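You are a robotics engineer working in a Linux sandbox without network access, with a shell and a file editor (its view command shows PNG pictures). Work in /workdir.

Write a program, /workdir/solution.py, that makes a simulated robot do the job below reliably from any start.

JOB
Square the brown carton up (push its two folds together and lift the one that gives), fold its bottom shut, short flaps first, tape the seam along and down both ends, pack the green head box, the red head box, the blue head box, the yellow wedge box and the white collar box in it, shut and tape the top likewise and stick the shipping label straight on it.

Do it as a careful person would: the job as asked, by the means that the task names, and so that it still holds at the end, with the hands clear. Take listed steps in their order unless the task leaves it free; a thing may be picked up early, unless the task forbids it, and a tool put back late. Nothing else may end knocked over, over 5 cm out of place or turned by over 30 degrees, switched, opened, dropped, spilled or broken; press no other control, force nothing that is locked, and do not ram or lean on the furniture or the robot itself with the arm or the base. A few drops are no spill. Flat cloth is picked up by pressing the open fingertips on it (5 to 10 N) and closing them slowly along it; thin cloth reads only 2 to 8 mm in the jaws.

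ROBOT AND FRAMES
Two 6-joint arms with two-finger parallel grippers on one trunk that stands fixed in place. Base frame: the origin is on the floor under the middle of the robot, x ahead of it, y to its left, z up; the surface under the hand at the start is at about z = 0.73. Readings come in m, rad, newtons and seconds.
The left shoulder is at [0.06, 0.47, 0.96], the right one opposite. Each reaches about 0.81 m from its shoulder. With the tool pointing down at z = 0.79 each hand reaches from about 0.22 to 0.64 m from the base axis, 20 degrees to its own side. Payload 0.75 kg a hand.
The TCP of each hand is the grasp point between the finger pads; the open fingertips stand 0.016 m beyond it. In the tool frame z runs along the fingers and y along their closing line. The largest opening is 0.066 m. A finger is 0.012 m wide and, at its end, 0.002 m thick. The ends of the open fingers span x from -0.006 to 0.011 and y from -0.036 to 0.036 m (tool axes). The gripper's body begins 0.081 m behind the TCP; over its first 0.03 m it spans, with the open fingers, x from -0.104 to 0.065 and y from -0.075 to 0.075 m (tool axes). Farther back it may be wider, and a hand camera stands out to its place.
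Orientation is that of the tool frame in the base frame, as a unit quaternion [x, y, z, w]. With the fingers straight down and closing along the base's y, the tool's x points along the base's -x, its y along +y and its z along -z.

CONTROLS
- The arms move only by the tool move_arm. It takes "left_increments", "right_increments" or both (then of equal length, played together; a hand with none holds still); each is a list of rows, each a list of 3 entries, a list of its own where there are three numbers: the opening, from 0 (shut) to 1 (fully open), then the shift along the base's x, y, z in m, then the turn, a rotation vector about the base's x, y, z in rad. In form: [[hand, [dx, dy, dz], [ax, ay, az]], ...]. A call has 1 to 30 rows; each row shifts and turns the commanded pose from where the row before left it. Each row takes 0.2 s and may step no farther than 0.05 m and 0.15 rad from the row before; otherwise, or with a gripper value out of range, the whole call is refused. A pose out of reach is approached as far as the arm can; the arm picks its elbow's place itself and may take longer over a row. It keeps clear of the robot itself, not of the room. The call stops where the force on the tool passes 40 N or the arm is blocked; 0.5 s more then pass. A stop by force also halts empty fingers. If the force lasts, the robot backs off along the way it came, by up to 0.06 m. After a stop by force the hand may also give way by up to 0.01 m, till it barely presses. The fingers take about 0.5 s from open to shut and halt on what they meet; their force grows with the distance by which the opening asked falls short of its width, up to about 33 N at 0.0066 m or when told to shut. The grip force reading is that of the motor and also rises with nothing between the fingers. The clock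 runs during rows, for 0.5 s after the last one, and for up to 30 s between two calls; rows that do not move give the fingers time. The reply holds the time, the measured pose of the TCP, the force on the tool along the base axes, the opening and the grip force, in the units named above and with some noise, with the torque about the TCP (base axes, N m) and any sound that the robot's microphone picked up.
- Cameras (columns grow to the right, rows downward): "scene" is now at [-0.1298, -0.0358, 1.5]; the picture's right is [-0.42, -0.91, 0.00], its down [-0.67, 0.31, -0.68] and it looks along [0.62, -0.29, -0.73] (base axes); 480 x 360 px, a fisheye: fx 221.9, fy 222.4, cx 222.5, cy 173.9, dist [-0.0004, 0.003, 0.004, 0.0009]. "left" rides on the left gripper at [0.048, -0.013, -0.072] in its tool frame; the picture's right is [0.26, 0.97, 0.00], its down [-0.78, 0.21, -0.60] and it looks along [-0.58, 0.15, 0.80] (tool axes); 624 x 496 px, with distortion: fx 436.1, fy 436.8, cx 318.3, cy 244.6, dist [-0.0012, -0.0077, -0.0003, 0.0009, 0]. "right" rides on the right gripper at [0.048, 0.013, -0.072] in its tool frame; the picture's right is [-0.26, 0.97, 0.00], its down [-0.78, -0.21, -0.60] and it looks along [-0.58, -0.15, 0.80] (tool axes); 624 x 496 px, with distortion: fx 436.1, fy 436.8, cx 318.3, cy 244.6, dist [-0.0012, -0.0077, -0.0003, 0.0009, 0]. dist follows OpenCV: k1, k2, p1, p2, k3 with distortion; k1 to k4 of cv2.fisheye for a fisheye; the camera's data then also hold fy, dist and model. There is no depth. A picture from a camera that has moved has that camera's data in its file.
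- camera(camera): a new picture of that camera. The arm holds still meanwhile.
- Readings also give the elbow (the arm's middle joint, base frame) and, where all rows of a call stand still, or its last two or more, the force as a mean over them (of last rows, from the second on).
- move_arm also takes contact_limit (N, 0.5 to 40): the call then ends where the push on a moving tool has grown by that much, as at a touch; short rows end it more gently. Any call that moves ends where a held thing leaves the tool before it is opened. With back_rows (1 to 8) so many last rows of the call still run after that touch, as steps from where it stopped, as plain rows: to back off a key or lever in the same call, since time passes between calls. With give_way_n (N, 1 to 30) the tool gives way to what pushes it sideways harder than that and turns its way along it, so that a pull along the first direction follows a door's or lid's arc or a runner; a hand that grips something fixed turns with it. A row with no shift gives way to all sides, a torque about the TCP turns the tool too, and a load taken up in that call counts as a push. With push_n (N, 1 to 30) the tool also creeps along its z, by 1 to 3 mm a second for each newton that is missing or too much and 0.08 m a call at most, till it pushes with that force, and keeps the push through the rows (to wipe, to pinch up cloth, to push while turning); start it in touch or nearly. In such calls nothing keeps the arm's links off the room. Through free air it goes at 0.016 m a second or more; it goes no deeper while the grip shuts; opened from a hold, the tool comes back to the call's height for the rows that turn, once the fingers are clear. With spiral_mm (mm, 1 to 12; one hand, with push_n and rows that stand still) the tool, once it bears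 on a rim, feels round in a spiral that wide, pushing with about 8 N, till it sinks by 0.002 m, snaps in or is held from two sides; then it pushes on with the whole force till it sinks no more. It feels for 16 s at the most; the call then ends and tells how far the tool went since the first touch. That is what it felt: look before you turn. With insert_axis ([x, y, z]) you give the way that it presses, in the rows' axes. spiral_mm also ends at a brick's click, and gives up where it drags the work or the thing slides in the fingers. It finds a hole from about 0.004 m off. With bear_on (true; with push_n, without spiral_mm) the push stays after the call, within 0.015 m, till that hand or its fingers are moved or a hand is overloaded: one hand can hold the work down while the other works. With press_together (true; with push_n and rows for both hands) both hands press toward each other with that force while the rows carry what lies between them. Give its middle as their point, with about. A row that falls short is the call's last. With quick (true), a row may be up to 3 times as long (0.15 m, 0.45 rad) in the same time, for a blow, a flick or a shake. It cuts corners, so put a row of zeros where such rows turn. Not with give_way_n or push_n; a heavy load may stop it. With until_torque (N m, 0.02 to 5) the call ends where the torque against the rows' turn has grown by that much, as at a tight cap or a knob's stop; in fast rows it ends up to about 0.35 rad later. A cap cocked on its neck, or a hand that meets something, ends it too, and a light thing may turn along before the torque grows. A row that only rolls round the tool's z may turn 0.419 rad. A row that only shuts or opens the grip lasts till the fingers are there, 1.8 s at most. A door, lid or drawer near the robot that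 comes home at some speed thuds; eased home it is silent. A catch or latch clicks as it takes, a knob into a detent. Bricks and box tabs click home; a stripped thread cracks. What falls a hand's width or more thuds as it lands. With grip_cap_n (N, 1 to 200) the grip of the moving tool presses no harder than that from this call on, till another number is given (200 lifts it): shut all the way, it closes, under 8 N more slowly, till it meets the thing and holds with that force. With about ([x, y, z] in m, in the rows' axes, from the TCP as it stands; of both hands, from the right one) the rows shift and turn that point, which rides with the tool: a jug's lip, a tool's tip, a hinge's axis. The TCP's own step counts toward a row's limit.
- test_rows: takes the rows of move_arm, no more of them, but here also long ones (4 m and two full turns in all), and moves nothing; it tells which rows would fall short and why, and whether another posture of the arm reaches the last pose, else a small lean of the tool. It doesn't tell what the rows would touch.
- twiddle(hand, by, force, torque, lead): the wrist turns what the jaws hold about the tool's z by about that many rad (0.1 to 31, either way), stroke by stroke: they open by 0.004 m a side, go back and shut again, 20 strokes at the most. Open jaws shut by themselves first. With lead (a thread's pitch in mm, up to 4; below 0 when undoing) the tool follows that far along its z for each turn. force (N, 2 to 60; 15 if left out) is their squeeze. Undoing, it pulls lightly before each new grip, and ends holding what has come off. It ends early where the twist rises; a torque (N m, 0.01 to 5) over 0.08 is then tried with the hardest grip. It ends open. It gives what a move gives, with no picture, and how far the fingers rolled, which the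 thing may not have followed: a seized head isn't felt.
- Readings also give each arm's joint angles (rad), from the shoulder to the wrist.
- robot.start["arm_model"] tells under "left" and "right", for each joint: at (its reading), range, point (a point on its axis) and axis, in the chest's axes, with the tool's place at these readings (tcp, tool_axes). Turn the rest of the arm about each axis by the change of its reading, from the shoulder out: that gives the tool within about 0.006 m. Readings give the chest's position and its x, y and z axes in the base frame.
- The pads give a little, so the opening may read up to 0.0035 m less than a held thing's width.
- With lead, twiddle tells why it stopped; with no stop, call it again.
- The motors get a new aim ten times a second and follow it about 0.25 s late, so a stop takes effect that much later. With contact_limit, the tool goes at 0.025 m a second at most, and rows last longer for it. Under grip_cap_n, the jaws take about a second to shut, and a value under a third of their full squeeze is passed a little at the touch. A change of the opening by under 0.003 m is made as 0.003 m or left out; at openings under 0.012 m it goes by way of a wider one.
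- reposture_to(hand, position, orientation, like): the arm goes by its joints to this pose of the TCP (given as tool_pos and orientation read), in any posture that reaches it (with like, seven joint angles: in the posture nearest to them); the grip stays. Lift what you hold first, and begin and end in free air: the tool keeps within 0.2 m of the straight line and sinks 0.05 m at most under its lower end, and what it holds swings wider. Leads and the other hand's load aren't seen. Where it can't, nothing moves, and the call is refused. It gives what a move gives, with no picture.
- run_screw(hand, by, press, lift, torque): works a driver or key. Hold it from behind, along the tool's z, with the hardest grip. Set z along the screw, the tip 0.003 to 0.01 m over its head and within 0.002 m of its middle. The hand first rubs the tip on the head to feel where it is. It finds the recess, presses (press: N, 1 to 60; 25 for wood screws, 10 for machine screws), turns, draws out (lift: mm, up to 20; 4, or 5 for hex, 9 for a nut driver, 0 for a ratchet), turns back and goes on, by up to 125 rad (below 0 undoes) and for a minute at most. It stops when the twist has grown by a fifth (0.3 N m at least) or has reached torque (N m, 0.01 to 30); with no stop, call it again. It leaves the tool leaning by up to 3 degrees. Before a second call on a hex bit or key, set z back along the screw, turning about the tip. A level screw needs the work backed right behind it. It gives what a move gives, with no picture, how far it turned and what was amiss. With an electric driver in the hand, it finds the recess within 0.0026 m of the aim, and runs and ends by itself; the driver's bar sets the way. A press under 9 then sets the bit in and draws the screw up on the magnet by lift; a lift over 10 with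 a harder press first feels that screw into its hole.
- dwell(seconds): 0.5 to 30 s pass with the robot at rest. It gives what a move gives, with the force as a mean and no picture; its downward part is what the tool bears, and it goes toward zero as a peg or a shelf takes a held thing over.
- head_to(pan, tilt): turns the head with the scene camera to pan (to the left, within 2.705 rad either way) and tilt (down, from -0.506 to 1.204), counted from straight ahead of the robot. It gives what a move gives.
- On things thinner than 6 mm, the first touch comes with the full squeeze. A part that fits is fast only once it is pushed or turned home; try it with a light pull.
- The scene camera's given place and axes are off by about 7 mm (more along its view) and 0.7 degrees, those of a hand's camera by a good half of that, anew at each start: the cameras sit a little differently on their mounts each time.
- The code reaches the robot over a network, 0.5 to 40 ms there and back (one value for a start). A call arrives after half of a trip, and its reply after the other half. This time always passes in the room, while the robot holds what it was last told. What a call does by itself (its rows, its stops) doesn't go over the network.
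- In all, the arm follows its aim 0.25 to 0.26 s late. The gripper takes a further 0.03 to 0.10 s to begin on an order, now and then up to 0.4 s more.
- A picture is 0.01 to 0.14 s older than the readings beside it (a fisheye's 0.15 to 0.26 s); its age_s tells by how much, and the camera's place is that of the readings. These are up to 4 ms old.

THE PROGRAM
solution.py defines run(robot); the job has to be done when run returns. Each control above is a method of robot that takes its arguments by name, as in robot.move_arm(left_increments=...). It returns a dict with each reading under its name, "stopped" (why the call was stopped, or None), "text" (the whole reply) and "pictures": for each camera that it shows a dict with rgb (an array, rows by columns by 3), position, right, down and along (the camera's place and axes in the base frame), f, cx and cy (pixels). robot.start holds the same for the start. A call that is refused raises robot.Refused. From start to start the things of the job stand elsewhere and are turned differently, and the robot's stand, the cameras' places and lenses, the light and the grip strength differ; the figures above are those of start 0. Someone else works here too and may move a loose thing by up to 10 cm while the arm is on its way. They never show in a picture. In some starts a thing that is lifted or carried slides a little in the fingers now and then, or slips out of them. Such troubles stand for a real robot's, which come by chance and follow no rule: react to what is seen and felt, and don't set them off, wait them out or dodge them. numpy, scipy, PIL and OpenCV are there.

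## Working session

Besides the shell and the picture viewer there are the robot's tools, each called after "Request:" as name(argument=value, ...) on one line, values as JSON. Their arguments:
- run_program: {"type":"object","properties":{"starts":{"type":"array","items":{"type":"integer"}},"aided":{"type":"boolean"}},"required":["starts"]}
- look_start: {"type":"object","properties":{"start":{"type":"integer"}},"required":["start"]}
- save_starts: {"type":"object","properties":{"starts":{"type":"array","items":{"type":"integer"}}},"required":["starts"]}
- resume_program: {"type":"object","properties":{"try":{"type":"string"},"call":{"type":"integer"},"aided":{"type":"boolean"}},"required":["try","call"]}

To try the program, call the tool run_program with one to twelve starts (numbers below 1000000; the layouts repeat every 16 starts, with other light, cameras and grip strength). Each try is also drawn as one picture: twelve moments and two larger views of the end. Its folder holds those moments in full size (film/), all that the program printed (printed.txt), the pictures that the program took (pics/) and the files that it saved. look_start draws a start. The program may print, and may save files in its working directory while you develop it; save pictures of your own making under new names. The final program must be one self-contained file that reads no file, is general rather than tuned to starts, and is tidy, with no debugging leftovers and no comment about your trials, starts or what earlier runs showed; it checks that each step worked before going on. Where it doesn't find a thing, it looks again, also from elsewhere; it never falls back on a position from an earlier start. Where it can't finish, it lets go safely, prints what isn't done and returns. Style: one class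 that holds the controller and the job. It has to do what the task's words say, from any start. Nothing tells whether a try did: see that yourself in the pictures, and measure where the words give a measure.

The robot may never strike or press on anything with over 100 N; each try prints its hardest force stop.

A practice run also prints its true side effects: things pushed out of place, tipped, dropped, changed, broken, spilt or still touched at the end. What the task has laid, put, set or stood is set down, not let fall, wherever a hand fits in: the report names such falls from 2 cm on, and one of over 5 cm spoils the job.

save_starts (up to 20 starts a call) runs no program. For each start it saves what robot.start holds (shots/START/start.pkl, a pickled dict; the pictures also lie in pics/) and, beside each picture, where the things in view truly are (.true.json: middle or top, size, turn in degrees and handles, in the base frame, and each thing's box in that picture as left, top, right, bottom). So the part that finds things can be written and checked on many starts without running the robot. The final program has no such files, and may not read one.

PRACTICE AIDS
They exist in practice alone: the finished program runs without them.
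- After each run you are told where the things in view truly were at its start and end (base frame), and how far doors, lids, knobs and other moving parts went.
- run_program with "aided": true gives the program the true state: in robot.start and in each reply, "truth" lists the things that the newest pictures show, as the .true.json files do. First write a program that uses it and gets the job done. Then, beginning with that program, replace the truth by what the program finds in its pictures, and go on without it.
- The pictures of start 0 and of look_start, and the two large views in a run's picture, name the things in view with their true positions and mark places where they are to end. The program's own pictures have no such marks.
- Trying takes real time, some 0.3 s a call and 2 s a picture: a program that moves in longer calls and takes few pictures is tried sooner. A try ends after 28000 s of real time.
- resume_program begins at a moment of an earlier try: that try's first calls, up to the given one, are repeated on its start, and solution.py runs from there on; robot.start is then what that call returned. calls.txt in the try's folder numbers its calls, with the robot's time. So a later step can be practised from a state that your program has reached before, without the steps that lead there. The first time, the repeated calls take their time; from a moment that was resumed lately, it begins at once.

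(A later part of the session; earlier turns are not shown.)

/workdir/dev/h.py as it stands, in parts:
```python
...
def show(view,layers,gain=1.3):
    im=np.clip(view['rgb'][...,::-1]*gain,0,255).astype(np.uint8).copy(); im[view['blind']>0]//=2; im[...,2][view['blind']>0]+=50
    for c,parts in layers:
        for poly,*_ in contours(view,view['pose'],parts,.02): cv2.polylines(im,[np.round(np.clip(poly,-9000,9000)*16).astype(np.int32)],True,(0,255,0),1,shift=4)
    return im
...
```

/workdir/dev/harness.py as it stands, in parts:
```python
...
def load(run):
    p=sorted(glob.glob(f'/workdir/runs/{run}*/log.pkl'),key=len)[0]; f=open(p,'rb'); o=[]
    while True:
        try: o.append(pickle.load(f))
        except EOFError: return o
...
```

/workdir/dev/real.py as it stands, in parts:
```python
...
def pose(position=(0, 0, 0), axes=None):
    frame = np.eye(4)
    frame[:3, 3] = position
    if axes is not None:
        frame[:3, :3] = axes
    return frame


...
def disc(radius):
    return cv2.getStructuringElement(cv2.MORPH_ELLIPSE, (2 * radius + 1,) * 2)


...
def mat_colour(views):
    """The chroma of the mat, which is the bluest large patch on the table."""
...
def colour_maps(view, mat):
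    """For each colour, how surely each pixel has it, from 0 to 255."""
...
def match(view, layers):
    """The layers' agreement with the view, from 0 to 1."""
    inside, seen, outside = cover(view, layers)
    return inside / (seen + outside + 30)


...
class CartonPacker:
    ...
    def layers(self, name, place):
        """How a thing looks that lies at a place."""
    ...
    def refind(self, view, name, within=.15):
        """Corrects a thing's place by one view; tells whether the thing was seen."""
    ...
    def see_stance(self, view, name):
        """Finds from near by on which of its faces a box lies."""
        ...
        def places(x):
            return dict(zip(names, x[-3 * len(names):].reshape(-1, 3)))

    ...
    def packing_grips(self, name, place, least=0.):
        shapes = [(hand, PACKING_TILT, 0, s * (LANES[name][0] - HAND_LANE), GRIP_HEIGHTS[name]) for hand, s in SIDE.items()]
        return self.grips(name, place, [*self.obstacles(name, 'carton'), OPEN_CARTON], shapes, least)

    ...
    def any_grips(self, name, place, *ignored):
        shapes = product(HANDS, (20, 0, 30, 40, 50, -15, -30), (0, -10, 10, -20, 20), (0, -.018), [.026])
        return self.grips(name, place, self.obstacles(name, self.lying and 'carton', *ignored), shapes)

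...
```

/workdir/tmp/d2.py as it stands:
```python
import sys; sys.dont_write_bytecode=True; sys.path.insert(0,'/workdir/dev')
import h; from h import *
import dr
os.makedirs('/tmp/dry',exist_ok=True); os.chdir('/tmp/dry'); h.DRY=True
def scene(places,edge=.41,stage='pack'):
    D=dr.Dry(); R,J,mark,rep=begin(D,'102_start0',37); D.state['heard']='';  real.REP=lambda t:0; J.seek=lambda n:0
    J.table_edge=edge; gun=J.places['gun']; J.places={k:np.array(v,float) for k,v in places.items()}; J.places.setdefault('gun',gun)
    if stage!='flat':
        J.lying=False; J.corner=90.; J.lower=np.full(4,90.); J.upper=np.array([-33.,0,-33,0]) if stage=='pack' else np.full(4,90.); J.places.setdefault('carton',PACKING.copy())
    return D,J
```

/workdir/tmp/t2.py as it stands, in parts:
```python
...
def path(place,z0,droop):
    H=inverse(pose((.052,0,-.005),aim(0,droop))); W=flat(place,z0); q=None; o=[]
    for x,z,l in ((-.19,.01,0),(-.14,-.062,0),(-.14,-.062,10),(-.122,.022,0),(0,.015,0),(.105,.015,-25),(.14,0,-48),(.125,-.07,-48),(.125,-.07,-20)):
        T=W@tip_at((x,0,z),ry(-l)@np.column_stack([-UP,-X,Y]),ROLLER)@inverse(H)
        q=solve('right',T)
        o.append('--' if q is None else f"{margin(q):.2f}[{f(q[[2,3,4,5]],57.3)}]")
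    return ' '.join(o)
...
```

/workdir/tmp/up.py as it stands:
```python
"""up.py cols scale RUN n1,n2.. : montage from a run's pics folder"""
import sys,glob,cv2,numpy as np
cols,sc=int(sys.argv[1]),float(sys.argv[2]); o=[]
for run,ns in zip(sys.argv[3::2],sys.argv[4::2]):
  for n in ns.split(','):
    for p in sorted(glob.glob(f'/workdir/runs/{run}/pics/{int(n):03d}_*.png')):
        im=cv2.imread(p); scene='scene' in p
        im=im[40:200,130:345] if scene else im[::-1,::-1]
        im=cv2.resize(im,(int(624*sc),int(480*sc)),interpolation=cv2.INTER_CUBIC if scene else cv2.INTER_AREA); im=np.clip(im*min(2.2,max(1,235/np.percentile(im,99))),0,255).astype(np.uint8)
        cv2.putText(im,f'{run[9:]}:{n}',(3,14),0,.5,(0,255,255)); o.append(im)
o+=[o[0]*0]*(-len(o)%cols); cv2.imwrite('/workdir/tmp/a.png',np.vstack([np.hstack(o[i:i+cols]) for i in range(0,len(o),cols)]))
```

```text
truly, parts that move: brown carton back top flap turns from 90 (shut) to 0 (open) degrees: 0 at the start, -63.2 to 90.5 on the way, 90.1 at the end; brown carton front top flap turns from 90 (shut) to 0 (open) degrees: 0 at the start, -63.3 to 90.8 on the way, 90.3 at the end; brown carton left top flap turns from 90 (shut) to 0 (open) degrees: 0 at the start, 0 to 107 on the way, 90 at the end; brown carton back wall turns from 90 (shut) to 0 (open) degrees: 178 at the start, 45 to 178 on the way, 92.5 at the end; brown carton left wall turns from 90 (shut) to 0 (open) degrees: 2 at the start, 2 to 135 on the way, 87.5 at the end; brown carton back bottom flap turns from 90 (shut) to 0 (open) degrees: 0 at the start, -0.6 to 90.5 on the way, 90.1 at the end; brown carton left bottom flap turns from 90 (shut) to 0 (open) degrees: 0 at the start, 0 to 158.6 on the way, 89.7 at the end; brown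 carton front bottom flap turns from 90 (shut) to 0 (open) degrees: 0 at the start, -1.5 to 90.6 on the way, 90.1 at the end
The carton is packed, taped and labelled.

start 132: the program ran to its end; ended at 1777 s after 968 calls; force stops 0; side effects: none; picture: runs/106_start132/film.png
truly, at the start (base frame, m): brown carton middle [0.398, -0.289, 0.732], turned -117.0 degrees; green head box middle [0.53, 0.081, 0.745], turned -59.0 degrees; brown carton inside top [0.361, -0.27, 0.808], turned -117.0 degrees; red head box middle [0.414, 0.121, 0.746], turned -84.0 degrees; blue head box middle [0.274, -0.026, 0.747], turned 46.0 degrees; yellow wedge box middle [0.453, -0.068, 0.745], turned 75.0 degrees; white collar box middle [0.43, 0.236, 0.744], turned 114.0 degrees; shipping label middle [0.58, -0.177, 0.805], turned -99.0 degrees; brown carton left wall middle [0.414, -0.258, 0.738], turned to 2.0 degrees (shut 90.0, open 0.0); brown carton back wall middle [0.33, -0.422, 0.741], turned to 178.0 degrees (shut 90.0, open 0.0); brown carton front bottom flap middle [0.321, -0.25, 0.732], turned to 0.0 degrees (shut 90.0, open 0.0); brown carton left bottom flap middle [0.341, -0.22, 0.738], turned to 0.0 degrees (shut 90.0, open 0.0); brown carton back bottom flap middle [0.253, -0.383, 0.741], turned to 0.0 degrees (shut 90.0, open 0.0); brown carton left top flap middle [0.487, -0.295, 0.738], turned to 0.0 degrees (shut 90.0, open 0.0); brown carton front top flap middle [0.475, -0.328, 0.732], turned to 0.0 degrees (shut 90.0, open 0.0); brown carton back top flap middle [0.407, -0.462, 0.741], turned to 0.0 degrees (shut 90.0, open 0.0)
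truly, at the end (base frame, m): brown carton middle [0.411, -0.356, 0.78], turned -79.0 degrees; brown carton inside top [0.335, -0.37, 0.738], turned -79.0 degrees; shipping label middle [0.36, -0.366, 0.83], turned 14.0 degrees; brown carton right top flap middle [0.348, -0.446, 0.82], turned to 96.3 degrees (shut 90.0, open 0.0); brown carton right wall middle [0.357, -0.483, 0.78], turned to 87.5 degrees (shut 90.0, open 0.0); red tape gun middle [0.454, -0.66, 0.759], turned 24.0 degrees; brown carton back top flap middle [0.298, -0.384, 0.828], turned to 90.0 degrees (shut 90.0, open 0.0); brown carton back wall middle [0.261, -0.391, 0.78], turned to 92.5 degrees (shut 90.0, open 0.0); brown carton right bottom flap middle [0.348, -0.446, 0.735], turned to 89.7 degrees (shut 90.0, open 0.0); brown carton front top flap middle [0.373, -0.363, 0.828], turned to 90.3 degrees (shut 90.0, open 0.0)
truly, parts that move: brown carton left wall turns from 90 (shut) to 0 (open) degrees: 2 at the start, 2 to 135 on the way, 87.5 at the end; brown carton back wall turns from 90 (shut) to 0 (open) degrees: 178 at the start, 45 to 178 on the way, 92.5 at the end; brown carton front bottom flap turns from 90 (shut) to 0 (open) degrees: 0 at the start, 0 to 90.6 on the way, 90 at the end; brown carton left bottom flap turns from 90 (shut) to 0 (open) degrees: 0 at the start, 0 to 158.6 on the way, 89.7 at the end; brown carton back bottom flap turns from 90 (shut) to 0 (open) degrees: 0 at the start, 0 to 90.5 on the way, 90 at the end; brown carton left top flap turns from 90 (shut) to 0 (open) degrees: 0 at the start, 0 to 98 on the way, 90 at the end; brown carton front top flap turns from 90 (shut) to 0 (open) degrees: 0 at the start, -58 to 90.5 on the way, 90.3 at the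 end; brown carton back top flap turns from 90 (shut) to 0 (open) degrees: 0 at the start, -59.4 to 90.4 on the way, 90 at the end
Trouble with taping the bottom: a move was cut short (stopped in row 10 (right hand): the held thing left the tool; the commanded pose is now the measured one)
Trouble with taping the bottom: the tape did not take
Trouble with taping the bottom: the tape did not take
Trouble with taping the bottom: the tape did not take
The carton is packed, taped and labelled.

start 133: the program ran to its end; ended at 846 s after 421 calls; force stops 0; side effects: none; picture: runs/106_start133/film.png
truly, at the start (base frame, m): green head box middle [0.533, 0.154, 0.745], turned -99.0 degrees; brown carton inside top [0.286, -0.221, 0.808], turned -66.0 degrees; red head box middle [0.471, 0.058, 0.746], turned -2.0 degrees; blue head box middle [0.446, 0.26, 0.747], turned -57.0 degrees; yellow wedge box middle [0.343, 0.164, 0.745], turned 123.0 degrees; white collar box middle [0.334, 0.063, 0.744], turned 112.0 degrees; shipping label middle [0.587, -0.112, 0.805], turned -70.0 degrees; brown carton back top flap middle [0.465, -0.305, 0.741], turned to 0.0 degrees (shut 90.0, open 0.0); brown carton back wall middle [0.386, -0.341, 0.741], turned to 178.0 degrees (shut 90.0, open 0.0); brown carton back bottom flap middle [0.307, -0.376, 0.741], turned to 0.0 degrees (shut 90.0, open 0.0); brown carton left top flap middle [0.386, -0.138, 0.738], turned to 0.0 degrees (shut 90.0, open 0.0); brown carton left wall middle [0.31, -0.172, 0.738], turned to 2.0 degrees (shut 90.0, open 0.0); brown carton left bottom flap middle [0.235, -0.205, 0.738], turned to 0.0 degrees (shut 90.0, open 0.0); label feeder middle [0.611, -0.103, 0.767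], turned -70.0 degrees; red tape gun middle [0.485, -0.607, 0.759], turned 17.0 degrees; carton leaflet middle [0.764, -0.435, 0.863], turned -90.0 degrees
truly, at the end (base frame, m): brown carton middle [0.359, -0.063, 0.78], turned -83.0 degrees; red head box middle [0.33, -0.057, 0.754], turned -81.0 degrees; blue head box middle [0.286, -0.062, 0.755], turned -81.0 degrees; yellow wedge box middle [0.239, -0.063, 0.781], turned -81.0 degrees; white collar box middle [0.279, 0.257, 0.744], turned 90.0 degrees; shipping label middle [0.587, -0.112, 0.805], turned -70.0 degrees; red tape gun middle [0.435, -0.632, 0.759], turned 0.0 degrees
truly, parts that move: brown carton back top flap turns from 90 (shut) to 0 (open) degrees: 0 at the start, -61.5 to 8.7 on the way, -34.4 at the end; brown carton back wall turns from 90 (shut) to 0 (open) degrees: 178 at the start, 45 to 178 on the way, 92.2 at the end; brown carton back bottom flap turns from 90 (shut) to 0 (open) degrees: 0 at the start, 0 to 90.5 on the way, 90.2 at the end; brown carton left top flap turns from 90 (shut) to 0 (open) degrees: 0 at the start, 0 to 0.4 on the way, 0.2 at the end; brown carton left wall turns from 90 (shut) to 0 (open) degrees: 2 at the start, 2 to 135.1 on the way, 87.8 at the end; brown carton left bottom flap turns from 90 (shut) to 0 (open) degrees: 0 at the start, 0 to 159.3 on the way, 89.9 at the end; brown carton front top flap turns from 90 (shut) to 0 (open) degrees: 0 at the start, -59.6 to 1.3 on the way, -33.4 at the end; brown carton front bottom flap turns from 90 (shut) to 0 (open) degrees: 0 at the start, 0 to 90.5 on the way, 90.2 at the end
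Trouble with packing the white box: the white box cannot be reached
Trouble with packing the white box: the white box cannot be reached
Trouble with packing the white box: the white box cannot be reached
Trouble with packing the white box: the white box cannot be reached
Trouble with packing the white box: the white box cannot be reached
Not done: packing the white box, folding the top shut, taping the top, sticking the label on, putting the tape gun back

start 134: the program ran to its end; ended at 1381 s after 763 calls; force stops 0; side effects: none; picture: runs/106_start134/film.png
truly, at the start (base frame, m): brown carton middle [0.41, -0.281, 0.732], turned -117.0 degrees; green head box middle [0.397, -0.031, 0.745], turned 93.0 degrees; brown carton inside top [0.373, -0.262, 0.808], turned -117.0 degrees; red head box middle [0.267, -0.078, 0.746], turned 22.0 degrees; blue head box middle [0.327, 0.14, 0.747], turned -103.0 degrees; yellow wedge box middle [0.44, 0.062, 0.745], turned 8.0 degrees; white collar box middle [0.475, 0.172, 0.744], turned -130.0 degrees; shipping label middle [0.619, -0.128, 0.805], turned -129.0 degrees; brown carton left top flap middle [0.5, -0.286, 0.738], turned to 0.0 degrees (shut 90.0, open 0.0); brown carton front top flap middle [0.488, -0.32, 0.732], turned to 0.0 degrees (shut 90.0, open 0.0); brown carton left wall middle [0.426, -0.249, 0.738], turned to 2.0 degrees (shut 90.0, open 0.0); brown carton back top flap middle [0.42, -0.454, 0.741], turned to 0.0 degrees (shut 90.0, open 0.0); brown carton back wall middle [0.343, -0.415, 0.741], turned to 178.0 degrees (shut 90.0, open 0.0); brown carton left bottom flap middle [0.352, -0.213, 0.738], turned to 0.0 degrees (shut 90.0, open 0.0); brown carton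 front bottom flap middle [0.333, -0.242, 0.732], turned to 0.0 degrees (shut 90.0, open 0.0); brown carton back bottom flap middle [0.266, -0.376, 0.741], turned to 0.0 degrees (shut 90.0, open 0.0)
truly, at the end (base frame, m): brown carton middle [0.382, -0.243, 0.78], turned -68.0 degrees; shipping label middle [0.619, -0.128, 0.805], turned -129.0 degrees; red tape gun middle [0.443, -0.666, 0.759], turned 6.0 degrees; brown carton right top flap middle [0.338, -0.343, 0.82], turned to 95.9 degrees (shut 90.0, open 0.0); brown carton right wall middle [0.354, -0.378, 0.78], turned to 87.5 degrees (shut 90.0, open 0.0)
truly, parts that move: brown carton left top flap turns from 90 (shut) to 0 (open) degrees: 0 at the start, 0 to 101.2 on the way, 90 at the end; brown carton front top flap turns from 90 (shut) to 0 (open) degrees: 0 at the start, -65.2 to 90.6 on the way, 90.3 at the end; brown carton left wall turns from 90 (shut) to 0 (open) degrees: 2 at the start, 2 to 135.1 on the way, 87.5 at the end; brown carton back top flap turns from 90 (shut) to 0 (open) degrees: 0 at the start, -69.9 to 90.4 on the way, 90.3 at the end; brown carton back wall turns from 90 (shut) to 0 (open) degrees: 178 at the start, 45 to 178 on the way, 92.5 at the end; brown carton left bottom flap turns from 90 (shut) to 0 (open) degrees: 0 at the start, 0 to 159.5 on the way, 89.7 at the end; brown carton front bottom flap turns from 90 (shut) to 0 (open) degrees: 0 at the start, -1.4 to 90.5 on the way, 90 at the end; brown carton back bottom flap turns from 90 (shut) to 0 (open) degrees: 0 at the start, -1.1 to 90.5 on the way, 90 at the end
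Trouble with folding the top shut: the near flap is jammed
Trouble with taping the top: a move was cut short (right hand out of reach, approached as far as the arm can)
Trouble with taping the top: a move was cut short (right hand out of reach, approached as far as the arm can)
Trouble with taping the top: a move was cut short (right hand out of reach, approached as far as the arm can)
Trouble with taping the top: a move was cut short (right hand out of reach, approached as far as the arm can)
Trouble with taping the top: a move was cut short (right hand out of reach, approached as far as the arm can)
Not done: taping the top, sticking the label on, putting the tape gun back

start 135: the program ran to its end; ended at 1029 s after 552 calls; force stops 0; side effects: none; picture: runs/106_start135/film.png
truly, at the start (base frame, m): brown carton middle [0.413, -0.155, 0.732], turned -78.0 degrees; green head box middle [0.484, 0.267, 0.745], turned 22.0 degrees; brown carton inside top [0.372, -0.164, 0.808], turned -78.0 degrees; red head box middle [0.619, 0.153, 0.746], turned -35.0 degrees; blue head box middle [0.327, 0.327, 0.747], turned 151.0 degrees; yellow wedge box middle [0.335, 0.096, 0.745], turned 102.0 degrees; white collar box middle [0.471, 0.087, 0.744], turned 46.0 degrees; shipping label middle [0.59, -0.064, 0.805], turned -79.0 degrees; brown carton left wall middle [0.405, -0.121, 0.738], turned to 2.0 degrees (shut 90.0, open 0.0); brown carton left bottom flap middle [0.325, -0.138, 0.738], turned to 0.0 degrees (shut 90.0, open 0.0); brown carton front bottom flap middle [0.328, -0.173, 0.732], turned to 0.0 degrees (shut 90.0, open 0.0); brown carton left top flap middle [0.486, -0.104, 0.738], turned to 0.0 degrees (shut 90.0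, open 0.0); brown carton back wall middle [0.444, -0.302, 0.741], turned to 178.0 degrees (shut 90.0, open 0.0); brown carton back bottom flap middle [0.359, -0.319, 0.741], turned to 0.0 degrees (shut 90.0, open 0.0); brown carton front top flap middle [0.497, -0.137, 0.732], turned to 0.0 degrees (shut 90.0, open 0.0); brown carton back top flap middle [0.528, -0.284, 0.741], turned to 0.0 degrees (shut 90.0, open 0.0)
truly, at the end (base frame, m): brown carton middle [0.371, -0.218, 0.78], turned -79.0 degrees; white collar box middle [0.334, -0.211, 0.784], turned 102.0 degrees; shipping label middle [0.322, -0.227, 0.83], turned 12.0 degrees; red tape gun middle [0.416, -0.581, 0.759], turned -3.0 degrees
truly, parts that move: brown carton left wall turns from 90 (shut) to 0 (open) degrees: 2 at the start, 2 to 135.1 on the way, 87.5 at the end; brown carton left bottom flap turns from 90 (shut) to 0 (open) degrees: 0 at the start, 0 to 158.7 on the way, 89.7 at the end; brown carton front bottom flap turns from 90 (shut) to 0 (open) degrees: 0 at the start, 0 to 90.5 on the way, 90 at the end; brown carton left top flap turns from 90 (shut) to 0 (open) degrees: 0 at the start, 0 to 107.2 on the way, 90 at the end; brown carton back wall turns from 90 (shut) to 0 (open) degrees: 178 at the start, 45 to 178 on the way, 92.5 at the end; brown carton back bottom flap turns from 90 (shut) to 0 (open) degrees: 0 at the start, 0 to 90.5 on the way, 90 at the end; brown carton front top flap turns from 90 (shut) to 0 (open) degrees: 0 at the start, -59.7 to 90.7 on the way, 90.3 at the end; brown carton back top flap turns from 90 (shut) to 0 (open) degrees: 0 at the start, -61 to 90.4 on the way, 90.1 at the end
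The carton is packed, taped and labelled.

start 136: the program ran to its end; ended at 1082 s after 595 calls; force stops 0; side effects: none; picture: runs/106_start136/film.png
truly, at the start (base frame, m): brown carton middle [0.402, -0.188, 0.732], turned -89.0 degrees; green head box middle [0.259, -0.036, 0.745], turned -161.0 degrees; brown carton inside top [0.36, -0.188, 0.808], turned -89.0 degrees; red head box middle [0.386, 0.082, 0.746], turned 122.0 degrees; blue head box middle [0.439, -0.013, 0.747], turned -169.0 degrees; yellow wedge box middle [0.369, 0.233, 0.745], turned 162.0 degrees; white collar box middle [0.525, 0.169, 0.744], turned -179.0 degrees; shipping label middle [0.553, -0.187, 0.805], turned -88.0 degrees; brown carton left bottom flap middle [0.319, -0.153, 0.738], turned to 0.0 degrees (shut 90.0, open 0.0); brown carton front bottom flap middle [0.316, -0.189, 0.732], turned to 0.0 degrees (shut 90.0, open 0.0); brown carton left wall middle [0.402, -0.152, 0.738], turned to 2.0 degrees (shut 90.0, open 0.0); brown carton left top flap middle [0.484, -0.151, 0.738], turned to 0.0 degrees (shut 90.0, open 0.0); brown carton back bottom flap middle [0.318, -0.339, 0.741], turned to 0.0 degrees (shut 90.0, open 0.0); brown carton back wall middle [0.404, -0.337, 0.741], turned to 178.0 degrees (shut 90.0, open 0.0); brown carton front top flap middle [0.489, -0.187, 0.732], turned to 0.0 degrees (shut 90.0, open 0.0); label feeder middle [0.579, -0.186, 0.767], turned -88.0 degrees
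truly, at the end (base frame, m): brown carton middle [0.401, -0.358, 0.78], turned -81.0 degrees; brown carton inside top [0.325, -0.369, 0.738], turned -81.0 degrees; shipping label middle [0.354, -0.367, 0.83], turned 8.0 degrees; brown carton right top flap middle [0.335, -0.446, 0.82], turned to 96.6 degrees (shut 90.0, open 0.0); brown carton right wall middle [0.342, -0.483, 0.78], turned to 87.4 degrees (shut 90.0, open 0.0); red tape gun middle [0.428, -0.609, 0.759], turned 19.0 degrees; brown carton back top flap middle [0.288, -0.381, 0.828], turned to 90.1 degrees (shut 90.0, open 0.0); brown carton back wall middle [0.25, -0.387, 0.78], turned to 92.6 degrees (shut 90.0, open 0.0); brown carton right bottom flap middle [0.335, -0.445, 0.735], turned to 89.7 degrees (shut 90.0, open 0.0); brown carton front top flap middle [0.363, -0.363, 0.828], turned to 90.3 degrees (shut 90.0, open 0.0)
truly, parts that move: brown carton left bottom flap turns from 90 (shut) to 0 (open) degrees: 0 at the start, 0 to 158.4 on the way, 89.7 at the end; brown carton front bottom flap turns from 90 (shut) to 0 (open) degrees: 0 at the start, 0 to 90.5 on the way, 90.1 at the end; brown carton left wall turns from 90 (shut) to 0 (open) degrees: 2 at the start, 2 to 135.1 on the way, 87.4 at the end; brown carton left top flap turns from 90 (shut) to 0 (open) degrees: 0 at the start, -0.9 to 107 on the way, 90 at the end; brown carton back bottom flap turns from 90 (shut) to 0 (open) degrees: 0 at the start, 0 to 90.5 on the way, 90.1 at the end; brown carton back wall turns from 90 (shut) to 0 (open) degrees: 178 at the start, 45 to 178 on the way, 92.6 at the end; brown carton front top flap turns from 90 (shut) to 0 (open) degrees: 0 at the start, -63.1 to 90.8 on the way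, 90.3 at the end; brown carton back top flap turns from 90 (shut) to 0 (open) degrees: 0 at the start, -60.1 to 90.5 on the way, 90.1 at the end
Trouble with laying the things out: the left hand was stopped on its way (stopped in row 9 (left hand): the held thing left the tool; the commanded pose is now the measured one)
Trouble with packing the blue box: the left hand was stopped on its way (stopped in row 3 (left hand): the arm was blocked; the commanded pose is now the measured one)
The carton is packed, taped and labelled.

start 137: the program ran to its end; ended at 1199 s after 664 calls; force stops 0; side effects: none; picture: runs/106_start137/film.png
truly, at the start (base frame, m): brown carton middle [0.305, -0.14, 0.732], turned -90.0 degrees; green head box middle [0.407, 0.183, 0.745], turned -96.0 degrees; brown carton inside top [0.263, -0.14, 0.808], turned -90.0 degrees; red head box middle [0.252, 0.174, 0.746], turned -108.0 degrees; blue head box middle [0.4, 0.28, 0.747], turned 20.0 degrees; yellow wedge box middle [0.289, 0.032, 0.745], turned -157.0 degrees; white collar box middle [0.554, 0.098, 0.744], turned -82.0 degrees; shipping label middle [0.535, -0.045, 0.805], turned -90.0 degrees; brown carton left wall middle [0.305, -0.105, 0.738], turned to 2.0 degrees (shut 90.0, open 0.0); brown carton left top flap middle [0.387, -0.105, 0.738], turned to 0.0 degrees (shut 90.0, open 0.0); brown carton front top flap middle [0.391, -0.14, 0.732], turned to 0.0 degrees (shut 90.0, open 0.0); brown carton left bottom flap middle [0.223, -0.105, 0.738], turned to 0.0 degrees (shut 90.0, open 0.0); brown carton back wall middle [0.305, -0.29, 0.741], turned to 178.0 degrees (shut 90.0, open 0.0); brown carton back top flap middle [0.391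, -0.29, 0.741], turned to 0.0 degrees (shut 90.0, open 0.0); brown carton back bottom flap middle [0.219, -0.29, 0.741], turned to 0.0 degrees (shut 90.0, open 0.0); label feeder middle [0.561, -0.045, 0.767], turned -90.0 degrees
truly, at the end (base frame, m): brown carton middle [0.378, -0.217, 0.78], turned -79.0 degrees; white collar box middle [0.339, -0.198, 0.784], turned -79.0 degrees; shipping label middle [0.328, -0.227, 0.83], turned 12.0 degrees; red tape gun middle [0.359, -0.544, 0.759], turned 21.0 degrees
truly, parts that move: brown carton left wall turns from 90 (shut) to 0 (open) degrees: 2 at the start, 2 to 135.1 on the way, 87.5 at the end; brown carton left top flap turns from 90 (shut) to 0 (open) degrees: 0 at the start, 0 to 102.3 on the way, 90 at the end; brown carton front top flap turns from 90 (shut) to 0 (open) degrees: 0 at the start, -58.8 to 90.6 on the way, 90.3 at the end; brown carton left bottom flap turns from 90 (shut) to 0 (open) degrees: 0 at the start, 0 to 158.5 on the way, 89.7 at the end; brown carton back wall turns from 90 (shut) to 0 (open) degrees: 178 at the start, 45 to 178 on the way, 92.5 at the end; brown carton back top flap turns from 90 (shut) to 0 (open) degrees: 0 at the start, -60.8 to 90.4 on the way, 90.1 at the end; brown carton back bottom flap turns from 90 (shut) to 0 (open) degrees: 0 at the start, 0 to 90.5 on the way, 90 at the end; brown carton front bottom flap turns from 90 (shut) to 0 (open) degrees: 0 at the start, -3.1 to 90.5 on the way, 90 at the end
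Trouble with taping the bottom: a move was cut short (stopped in row 11 (right hand): the held thing left the tool; the commanded pose is now the measured one)
Trouble with packing the blue box: the left hand was stopped on its way (stopped in row 11 (left hand): the held thing left the tool; the commanded pose is now the measured one)
Trouble with packing the blue box: a move was cut short (stopped in row 3 (left hand): the held thing left the tool; the commanded pose is now the measured one)
The carton is packed, taped and labelled.

start 138: the program ran to its end; ended at 1174 s after 679 calls; force stops 0; side effects: none; picture: runs/106_start138/film.png
truly, at the start (base frame, m): brown carton middle [0.394, -0.142, 0.732], turned -110.0 degrees; green head box middle [0.35, 0.132, 0.745], turned 152.0 degrees; brown carton inside top [0.355, -0.127, 0.808], turned -110.0 degrees; red head box middle [0.233, 0.079, 0.746], turned 100.0 degrees; blue head box middle [0.433, 0.043, 0.747], turned -9.0 degrees; yellow wedge box middle [0.398, 0.31, 0.745], turned -114.0 degrees; white collar box middle [0.583, 0.162, 0.744], turned -91.0 degrees; shipping label middle [0.571, -0.014, 0.805], turned -126.0 degrees; brown carton left bottom flap middle [0.329, -0.081, 0.738], turned to 0.0 degrees (shut 90.0, open 0.0); brown carton front bottom flap middle [0.313, -0.113, 0.732], turned to 0.0 degrees (shut 90.0, open 0.0); brown carton left wall middle [0.406, -0.108, 0.738], turned to 2.0 degrees (shut 90.0, open 0.0); brown carton back bottom flap middle [0.263, -0.254, 0.741], turned to 0.0 degrees (shut 90.0, open 0.0); brown carton back wall middle [0.344, -0.283, 0.741], turned to 178.0 degrees (shut 90.0, open 0.0); label feeder middle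 [0.592, -0.029, 0.767], turned -126.0 degrees; brown carton left top flap middle [0.484, -0.136, 0.738], turned to 0.0 degrees (shut 90.0, open 0.0); brown carton front top flap middle [0.476, -0.171, 0.732], turned to 0.0 degrees (shut 90.0, open 0.0)
truly, at the end (base frame, m): shipping label middle [0.327, -0.23, 0.83], turned -169.0 degrees; red tape gun middle [0.44, -0.569, 0.759], turned -11.0 degrees
truly, parts that move: brown carton left bottom flap turns from 90 (shut) to 0 (open) degrees: 0 at the start, 0 to 158.3 on the way, 89.7 at the end; brown carton front bottom flap turns from 90 (shut) to 0 (open) degrees: 0 at the start, -1.5 to 90.5 on the way, 90 at the end; brown carton left wall turns from 90 (shut) to 0 (open) degrees: 2 at the start, 2 to 135 on the way, 87.6 at the end; brown carton back bottom flap turns from 90 (shut) to 0 (open) degrees: 0 at the start, -0.2 to 90.5 on the way, 90 at the end; brown carton back wall turns from 90 (shut) to 0 (open) degrees: 178 at the start, 45 to 178 on the way, 92.4 at the end; brown carton left top flap turns from 90 (shut) to 0 (open) degrees: 0 at the start, 0 to 108.5 on the way, 90 at the end; brown carton front top flap turns from 90 (shut) to 0 (open) degrees: 0 at the start, -60.6 to 90.8 on the way, 90.3 at the end; brown carton back top flap turns from 90 (shut) to 0 (open) degrees: 0 at the start, -71.1 to 90.5 on the way, 90.1 at the end
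The carton is packed, taped and labelled.

start 139: the program ran to its end; ended at 1148 s after 656 calls; force stops 0; side effects: none; picture: runs/106_start139/film.png
truly, at the start (base frame, m): brown carton middle [0.355, -0.19, 0.732], turned -90.0 degrees; green head box middle [0.271, 0.143, 0.745], turned 64.0 degrees; brown carton inside top [0.313, -0.19, 0.808], turned -90.0 degrees; red head box middle [0.396, 0.239, 0.746], turned -152.0 degrees; blue head box middle [0.495, 0.184, 0.747], turned -109.0 degrees; yellow wedge box middle [0.372, 0.081, 0.745], turned 104.0 degrees; white collar box middle [0.49, 0.09, 0.744], turned 6.0 degrees; shipping label middle [0.585, -0.095, 0.805], turned -90.0 degrees; brown carton left bottom flap middle [0.273, -0.155, 0.738], turned to 0.0 degrees (shut 90.0, open 0.0); brown carton left wall middle [0.355, -0.155, 0.738], turned to 2.0 degrees (shut 90.0, open 0.0); brown carton front bottom flap middle [0.269, -0.19, 0.732], turned to 0.0 degrees (shut 90.0, open 0.0); brown carton left top flap middle [0.437, -0.155, 0.738], turned to 0.0 degrees (shut 90.0, open 0.0); brown carton front top flap middle [0.441, -0.19, 0.732], turned to 0.0 degrees (shut 90.0, open 0.0); brown carton back bottom flap middle [0.269, -0.34, 0.741], turned to 0.0 degrees (shut 90.0, open 0.0); brown carton back wall middle [0.355, -0.34, 0.741], turned to 178.0 degrees (shut 90.0, open 0.0); brown carton back top flap middle [0.441, -0.34, 0.741], turned to 0.0 degrees (shut 90.0, open 0.0)
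truly, at the end (base frame, m): brown carton middle [0.373, -0.217, 0.78], turned -80.0 degrees; white collar box middle [0.334, -0.208, 0.783], turned -79.0 degrees; shipping label middle [0.322, -0.224, 0.83], turned 11.0 degrees; red tape gun middle [0.417, -0.607, 0.759], turned 11.0 degrees
truly, parts that move: brown carton left bottom flap turns from 90 (shut) to 0 (open) degrees: 0 at the start, 0 to 158.6 on the way, 89.7 at the end; brown carton left wall turns from 90 (shut) to 0 (open) degrees: 2 at the start, 2 to 135.1 on the way, 87.5 at the end; brown carton front bottom flap turns from 90 (shut) to 0 (open) degrees: 0 at the start, -1.5 to 90.5 on the way, 90 at the end; brown carton left top flap turns from 90 (shut) to 0 (open) degrees: 0 at the start, 0 to 102 on the way, 90 at the end; brown carton front top flap turns from 90 (shut) to 0 (open) degrees: 0 at the start, -58.3 to 90.6 on the way, 90.3 at the end; brown carton back bottom flap turns from 90 (shut) to 0 (open) degrees: 0 at the start, 0 to 90.5 on the way, 90 at the end; brown carton back wall turns from 90 (shut) to 0 (open) degrees: 178 at the start, 45 to 178 on the way, 92.5 at the end; brown carton back top flap turns from 90 (shut) to 0 (open) degrees: 0 at the start, -67.1 to 90.4 on the way, 90.1 at the end
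Trouble with packing the red box: a move was cut short (stopped in row 3 (left hand): the held thing left the tool; the commanded pose is now the measured one)
Trouble with packing the blue box: the left hand was stopped on its way (stopped in row 6 (left hand): the held thing left the tool; the commanded pose is now the measured one)
The carton is packed, taped and labelled.
```

```bash
cd /workdir; cp solution.py dev/batch106.py; for s in 128 133 134; do echo $s; ls runs/106_start$s/pics/*.png | xargs -n1 basename | sort -n | tail -62 | sed 's/.png//' | tr '\n' ' '; echo; done
```

```text
128
097_left 103_scene 110_scene 141_scene 163_scene 174_scene 186_scene 199_scene 213_scene 227_scene 242_scene 244_scene 245_left 255_scene 257_right 269_scene 270_left 313_scene 324_scene 341_scene 343_left 358_left 361_left 374_left 376_left 393_left 395_left 408_scene 411_scene 413_scene 414_left 416_left 417_scene 419_scene 421_left 429_left 431_left 441_scene 444_scene 446_scene 447_left 449_left 451_left 453_left 455_left 467_left 469_left 481_left 483_left 486_scene 488_scene 490_scene 491_left 493_left 495_left 497_left 499_left 504_scene 507_scene 509_scene 510_left 515_scene 
133
018_right 020_right 024_left 027_left 029_left 032_left 034_left 037_scene 041_left 049_scene 057_left 067_scene 075_left 083_scene 092_scene 093_scene 103_scene 111_scene 112_scene 143_scene 165_scene 176_scene 188_scene 201_scene 215_scene 230_scene 248_scene 250_scene 251_left 261_scene 263_right 274_scene 275_left 319_scene 330_scene 347_scene 349_left 364_left 367_left 384_left 386_left 403_left 406_left 422_left 424_left 428_scene 430_scene 432_scene 433_left 436_scene 438_scene 440_scene 441_left 444_scene 446_scene 448_scene 449_left 452_scene 454_scene 456_scene 457_left 460_scene 
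134
373_scene 375_left 393_left 397_right 415_right 418_left 434_left 436_left 452_left 454_left 469_left 471_scene 489_scene 498_scene 515_scene 520_scene 521_scene 523_scene 524_left 526_scene 527_scene 540_scene 557_scene 559_scene 560_left 566_scene 573_scene 580_scene 582_right 593_scene 594_left 613_scene 622_scene 623_scene 625_scene 626_left 628_right 639_scene 640_left 657_scene 667_scene 669_scene 670_left 672_right 682_scene 683_left 699_scene 709_scene 711_scene 712_left 714_right 724_scene 725_left 745_scene 755_scene 756_scene 758_scene 759_left 761_right 775_scene 776_left 795_scene 
```

View /workdir/runs/106_start133/film.png

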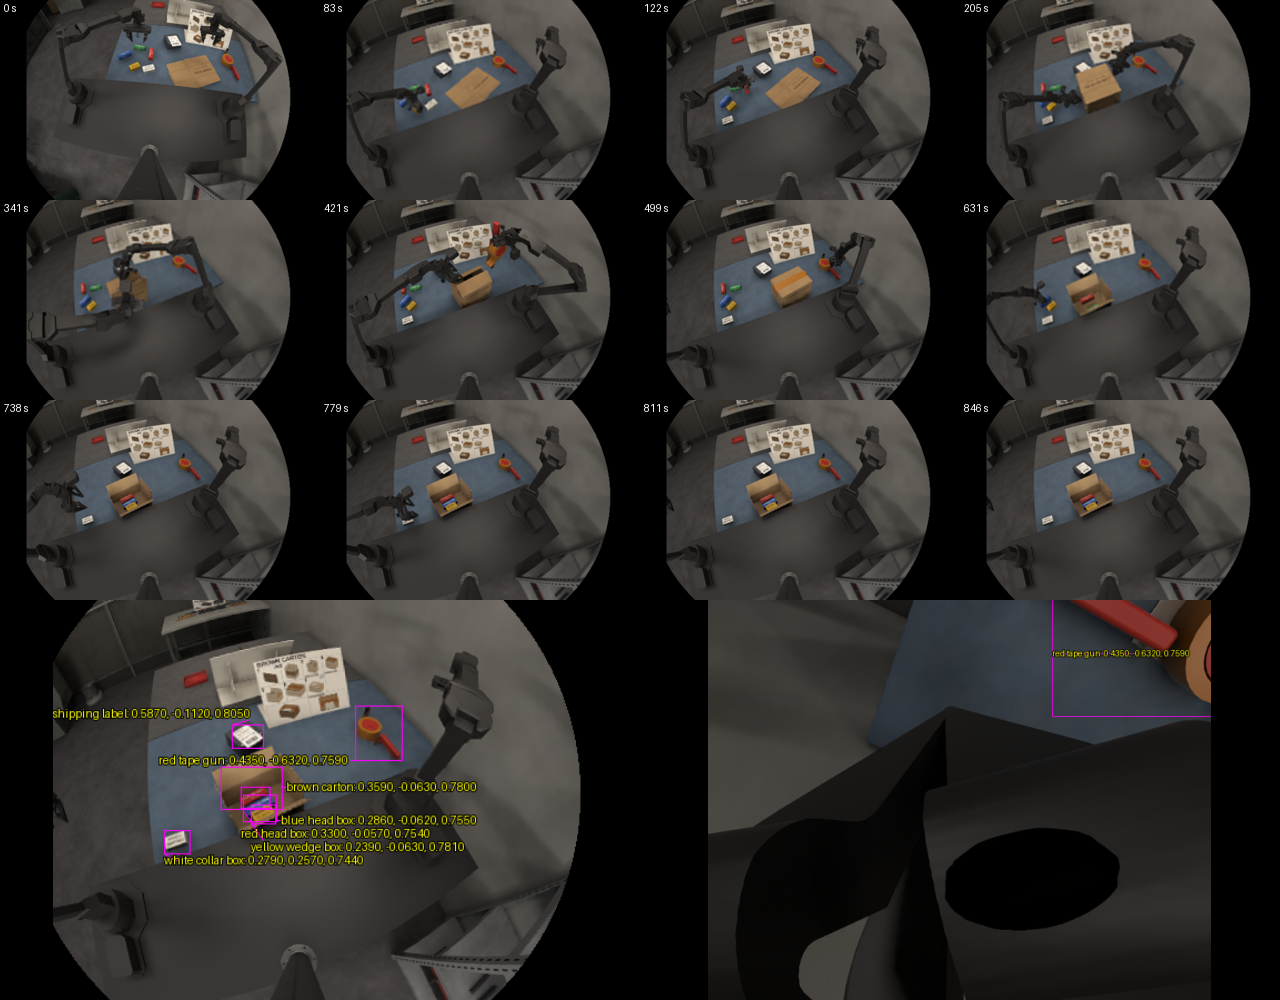

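```bash
cd /workdir && python3 tmp/up.py 4 .5 106_start133 424,428,433,436 106_start128 395,408,416,421,429,431,449,451,453,455,467,469
```

```text
(no output)
```

View /workdir/tmp/a.png

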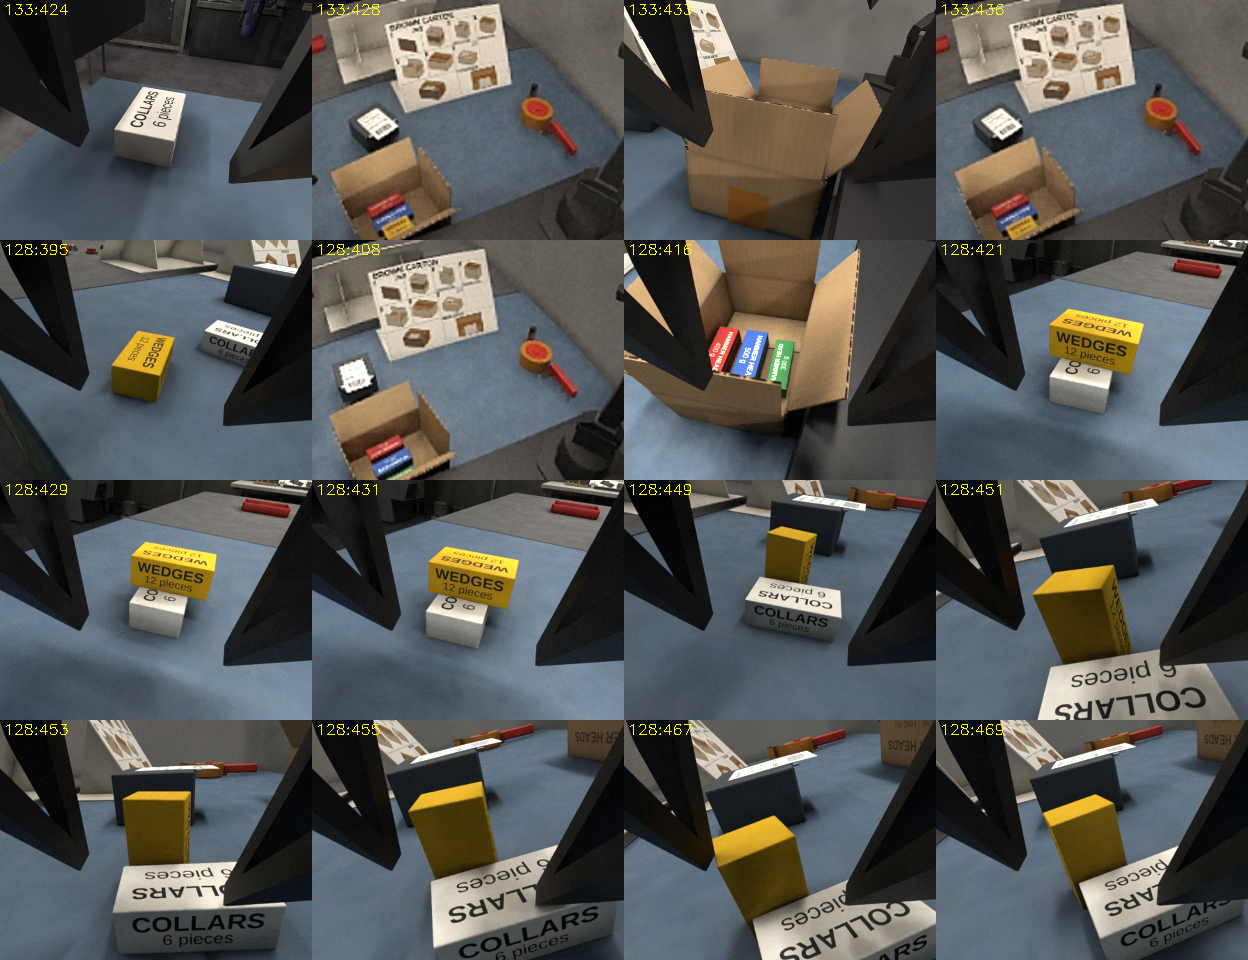

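```bash
cd /workdir/tmp && cat > vp.py <<'E'
"""views from the pictures of an unaided run (uncalibrated)"""
from d2 import *
import json
def uview(J,run,n):
    p=glob.glob(f'/workdir/runs/{run}/pics/{n:03d}_*.png')[0]; cam=p.split('_')[-1][:-4]; pic=json.load(open(p[:-3]+'json')); z=2 if cam=='scene' else 1
    rgb=cv2.imread(p)[...,::-1]
    v={'camera':cam,'model':pic['model'],'dist':pic['dist'],'rgb':cv2.resize(rgb.astype(np.float32),None,fx=z,fy=z),'focal':np.array([pic['f'],pic['fy']])*z,'middle':(np.array([pic['cx'],pic['cy']])+.5)*z-.5,
       'pose':pose(pic['position'],np.column_stack([pic[k] for k in('right','down','along')]))}
    if cam in J.mats:
        v['colours']=colour_maps(v,J.mats[cam]); dark=np.uint8(v['colours']['dark']>127)
        v['blind']=(cv2.dilate(cv2.morphologyEx(dark,cv2.MORPH_OPEN,disc(6)),disc(2))*(cam!='scene')).astype(np.float32)
    return v
def setup(run,places,**k):
    D,J=scene(places,**k)
    for a in ('refind','see_stance'): del J.__dict__[a]
    J.mats={}
    ns=sorted((int(os.path.basename(p).split('_')[0]),p.split('_')[-1][:-4]) for p in glob.glob(f'/workdir/runs/{run}/pics/*.png'))[3:14]
    J.mats={c:mat_colour([uview(J,run,n) for n,cc in ns if cc==c]) for c in ('left','right','scene')}
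    return J
E
cat > v1.py <<'E'
from vp import *
run='106_start133'; J=setup(run,{'white':(.28,.26,90),'label':(.587,-.112,20),'carton':(.285,-.072,97)},edge=.365)
print(J.packing_grips('white',J.places['white'])[0][0])
v=uview(J,run,424); print(J.refind(v,'white'),J.places['white'],match(v,J.layers('white',J.places['white'])))
a=show(v,J.layers('white',J.places['white'])); J.see_stance(v,'white'); print(J.sizes['white'],J.places['white'],len(J.packing_grips('white',J.places['white'])),len(J.any_grips('white',J.places['white'])))
cv2.imwrite('/workdir/tmp/a.png',np.hstack([a,cv2.cvtColor(v['colours']['white'],cv2.COLOR_GRAY2BGR)]))
E
python3 v1.py
```

```text
left
True [ 0.271  0.282 93.057] 0.8361922
#stance white 1.11 0.84 (0.08, 0.028, 0.045)
(0.08, 0.045, 0.028) [ 0.271  0.282 93.057] 2 64
```

View /workdir/tmp/a.png

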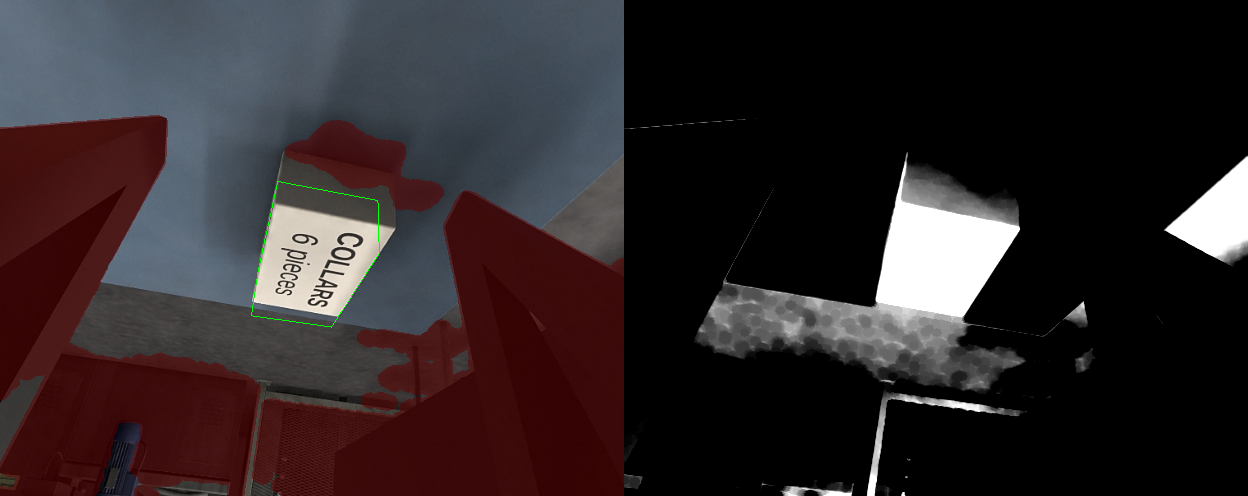

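```bash
cd /workdir; ls; ls runs | tail -30; wc -l src/*.py; cmp solution.py dev/final.py && echo same
```

```text
clean.py
dev
f.sh
fl.sh
g.sh
mk.sh
mont.py
p.sh
pics
q.sh
runs
shots
solution.py
src
start0
t.sh
tmp
tools_view.py
v.sh
z.sh
103_start0
103_start1
103_start2
103_start5
104_start112
104_start113
104_start114
104_start115
104_start116
104_start117
104_start118
104_start121
104_start124
104_start125
104_start126
104_start127
105_start114
105_start118
106_start128
106_start129
106_start130
106_start131
106_start132
106_start133
106_start134
106_start135
106_start136
106_start137
106_start138
106_start139
    52 src/00_head.py
   181 src/10_geom.py
   132 src/20_kin.py
   290 src/30_vis.py
   242 src/40_ctrl.py
   210 src/50_see.py
   262 src/60_boxes.py
   152 src/70_square.py
   271 src/75_flaps.py
   265 src/80_tape.py
    50 src/85_pack.py
   129 src/90_label.py
   156 src/95_job.py
  2392 total
same
```

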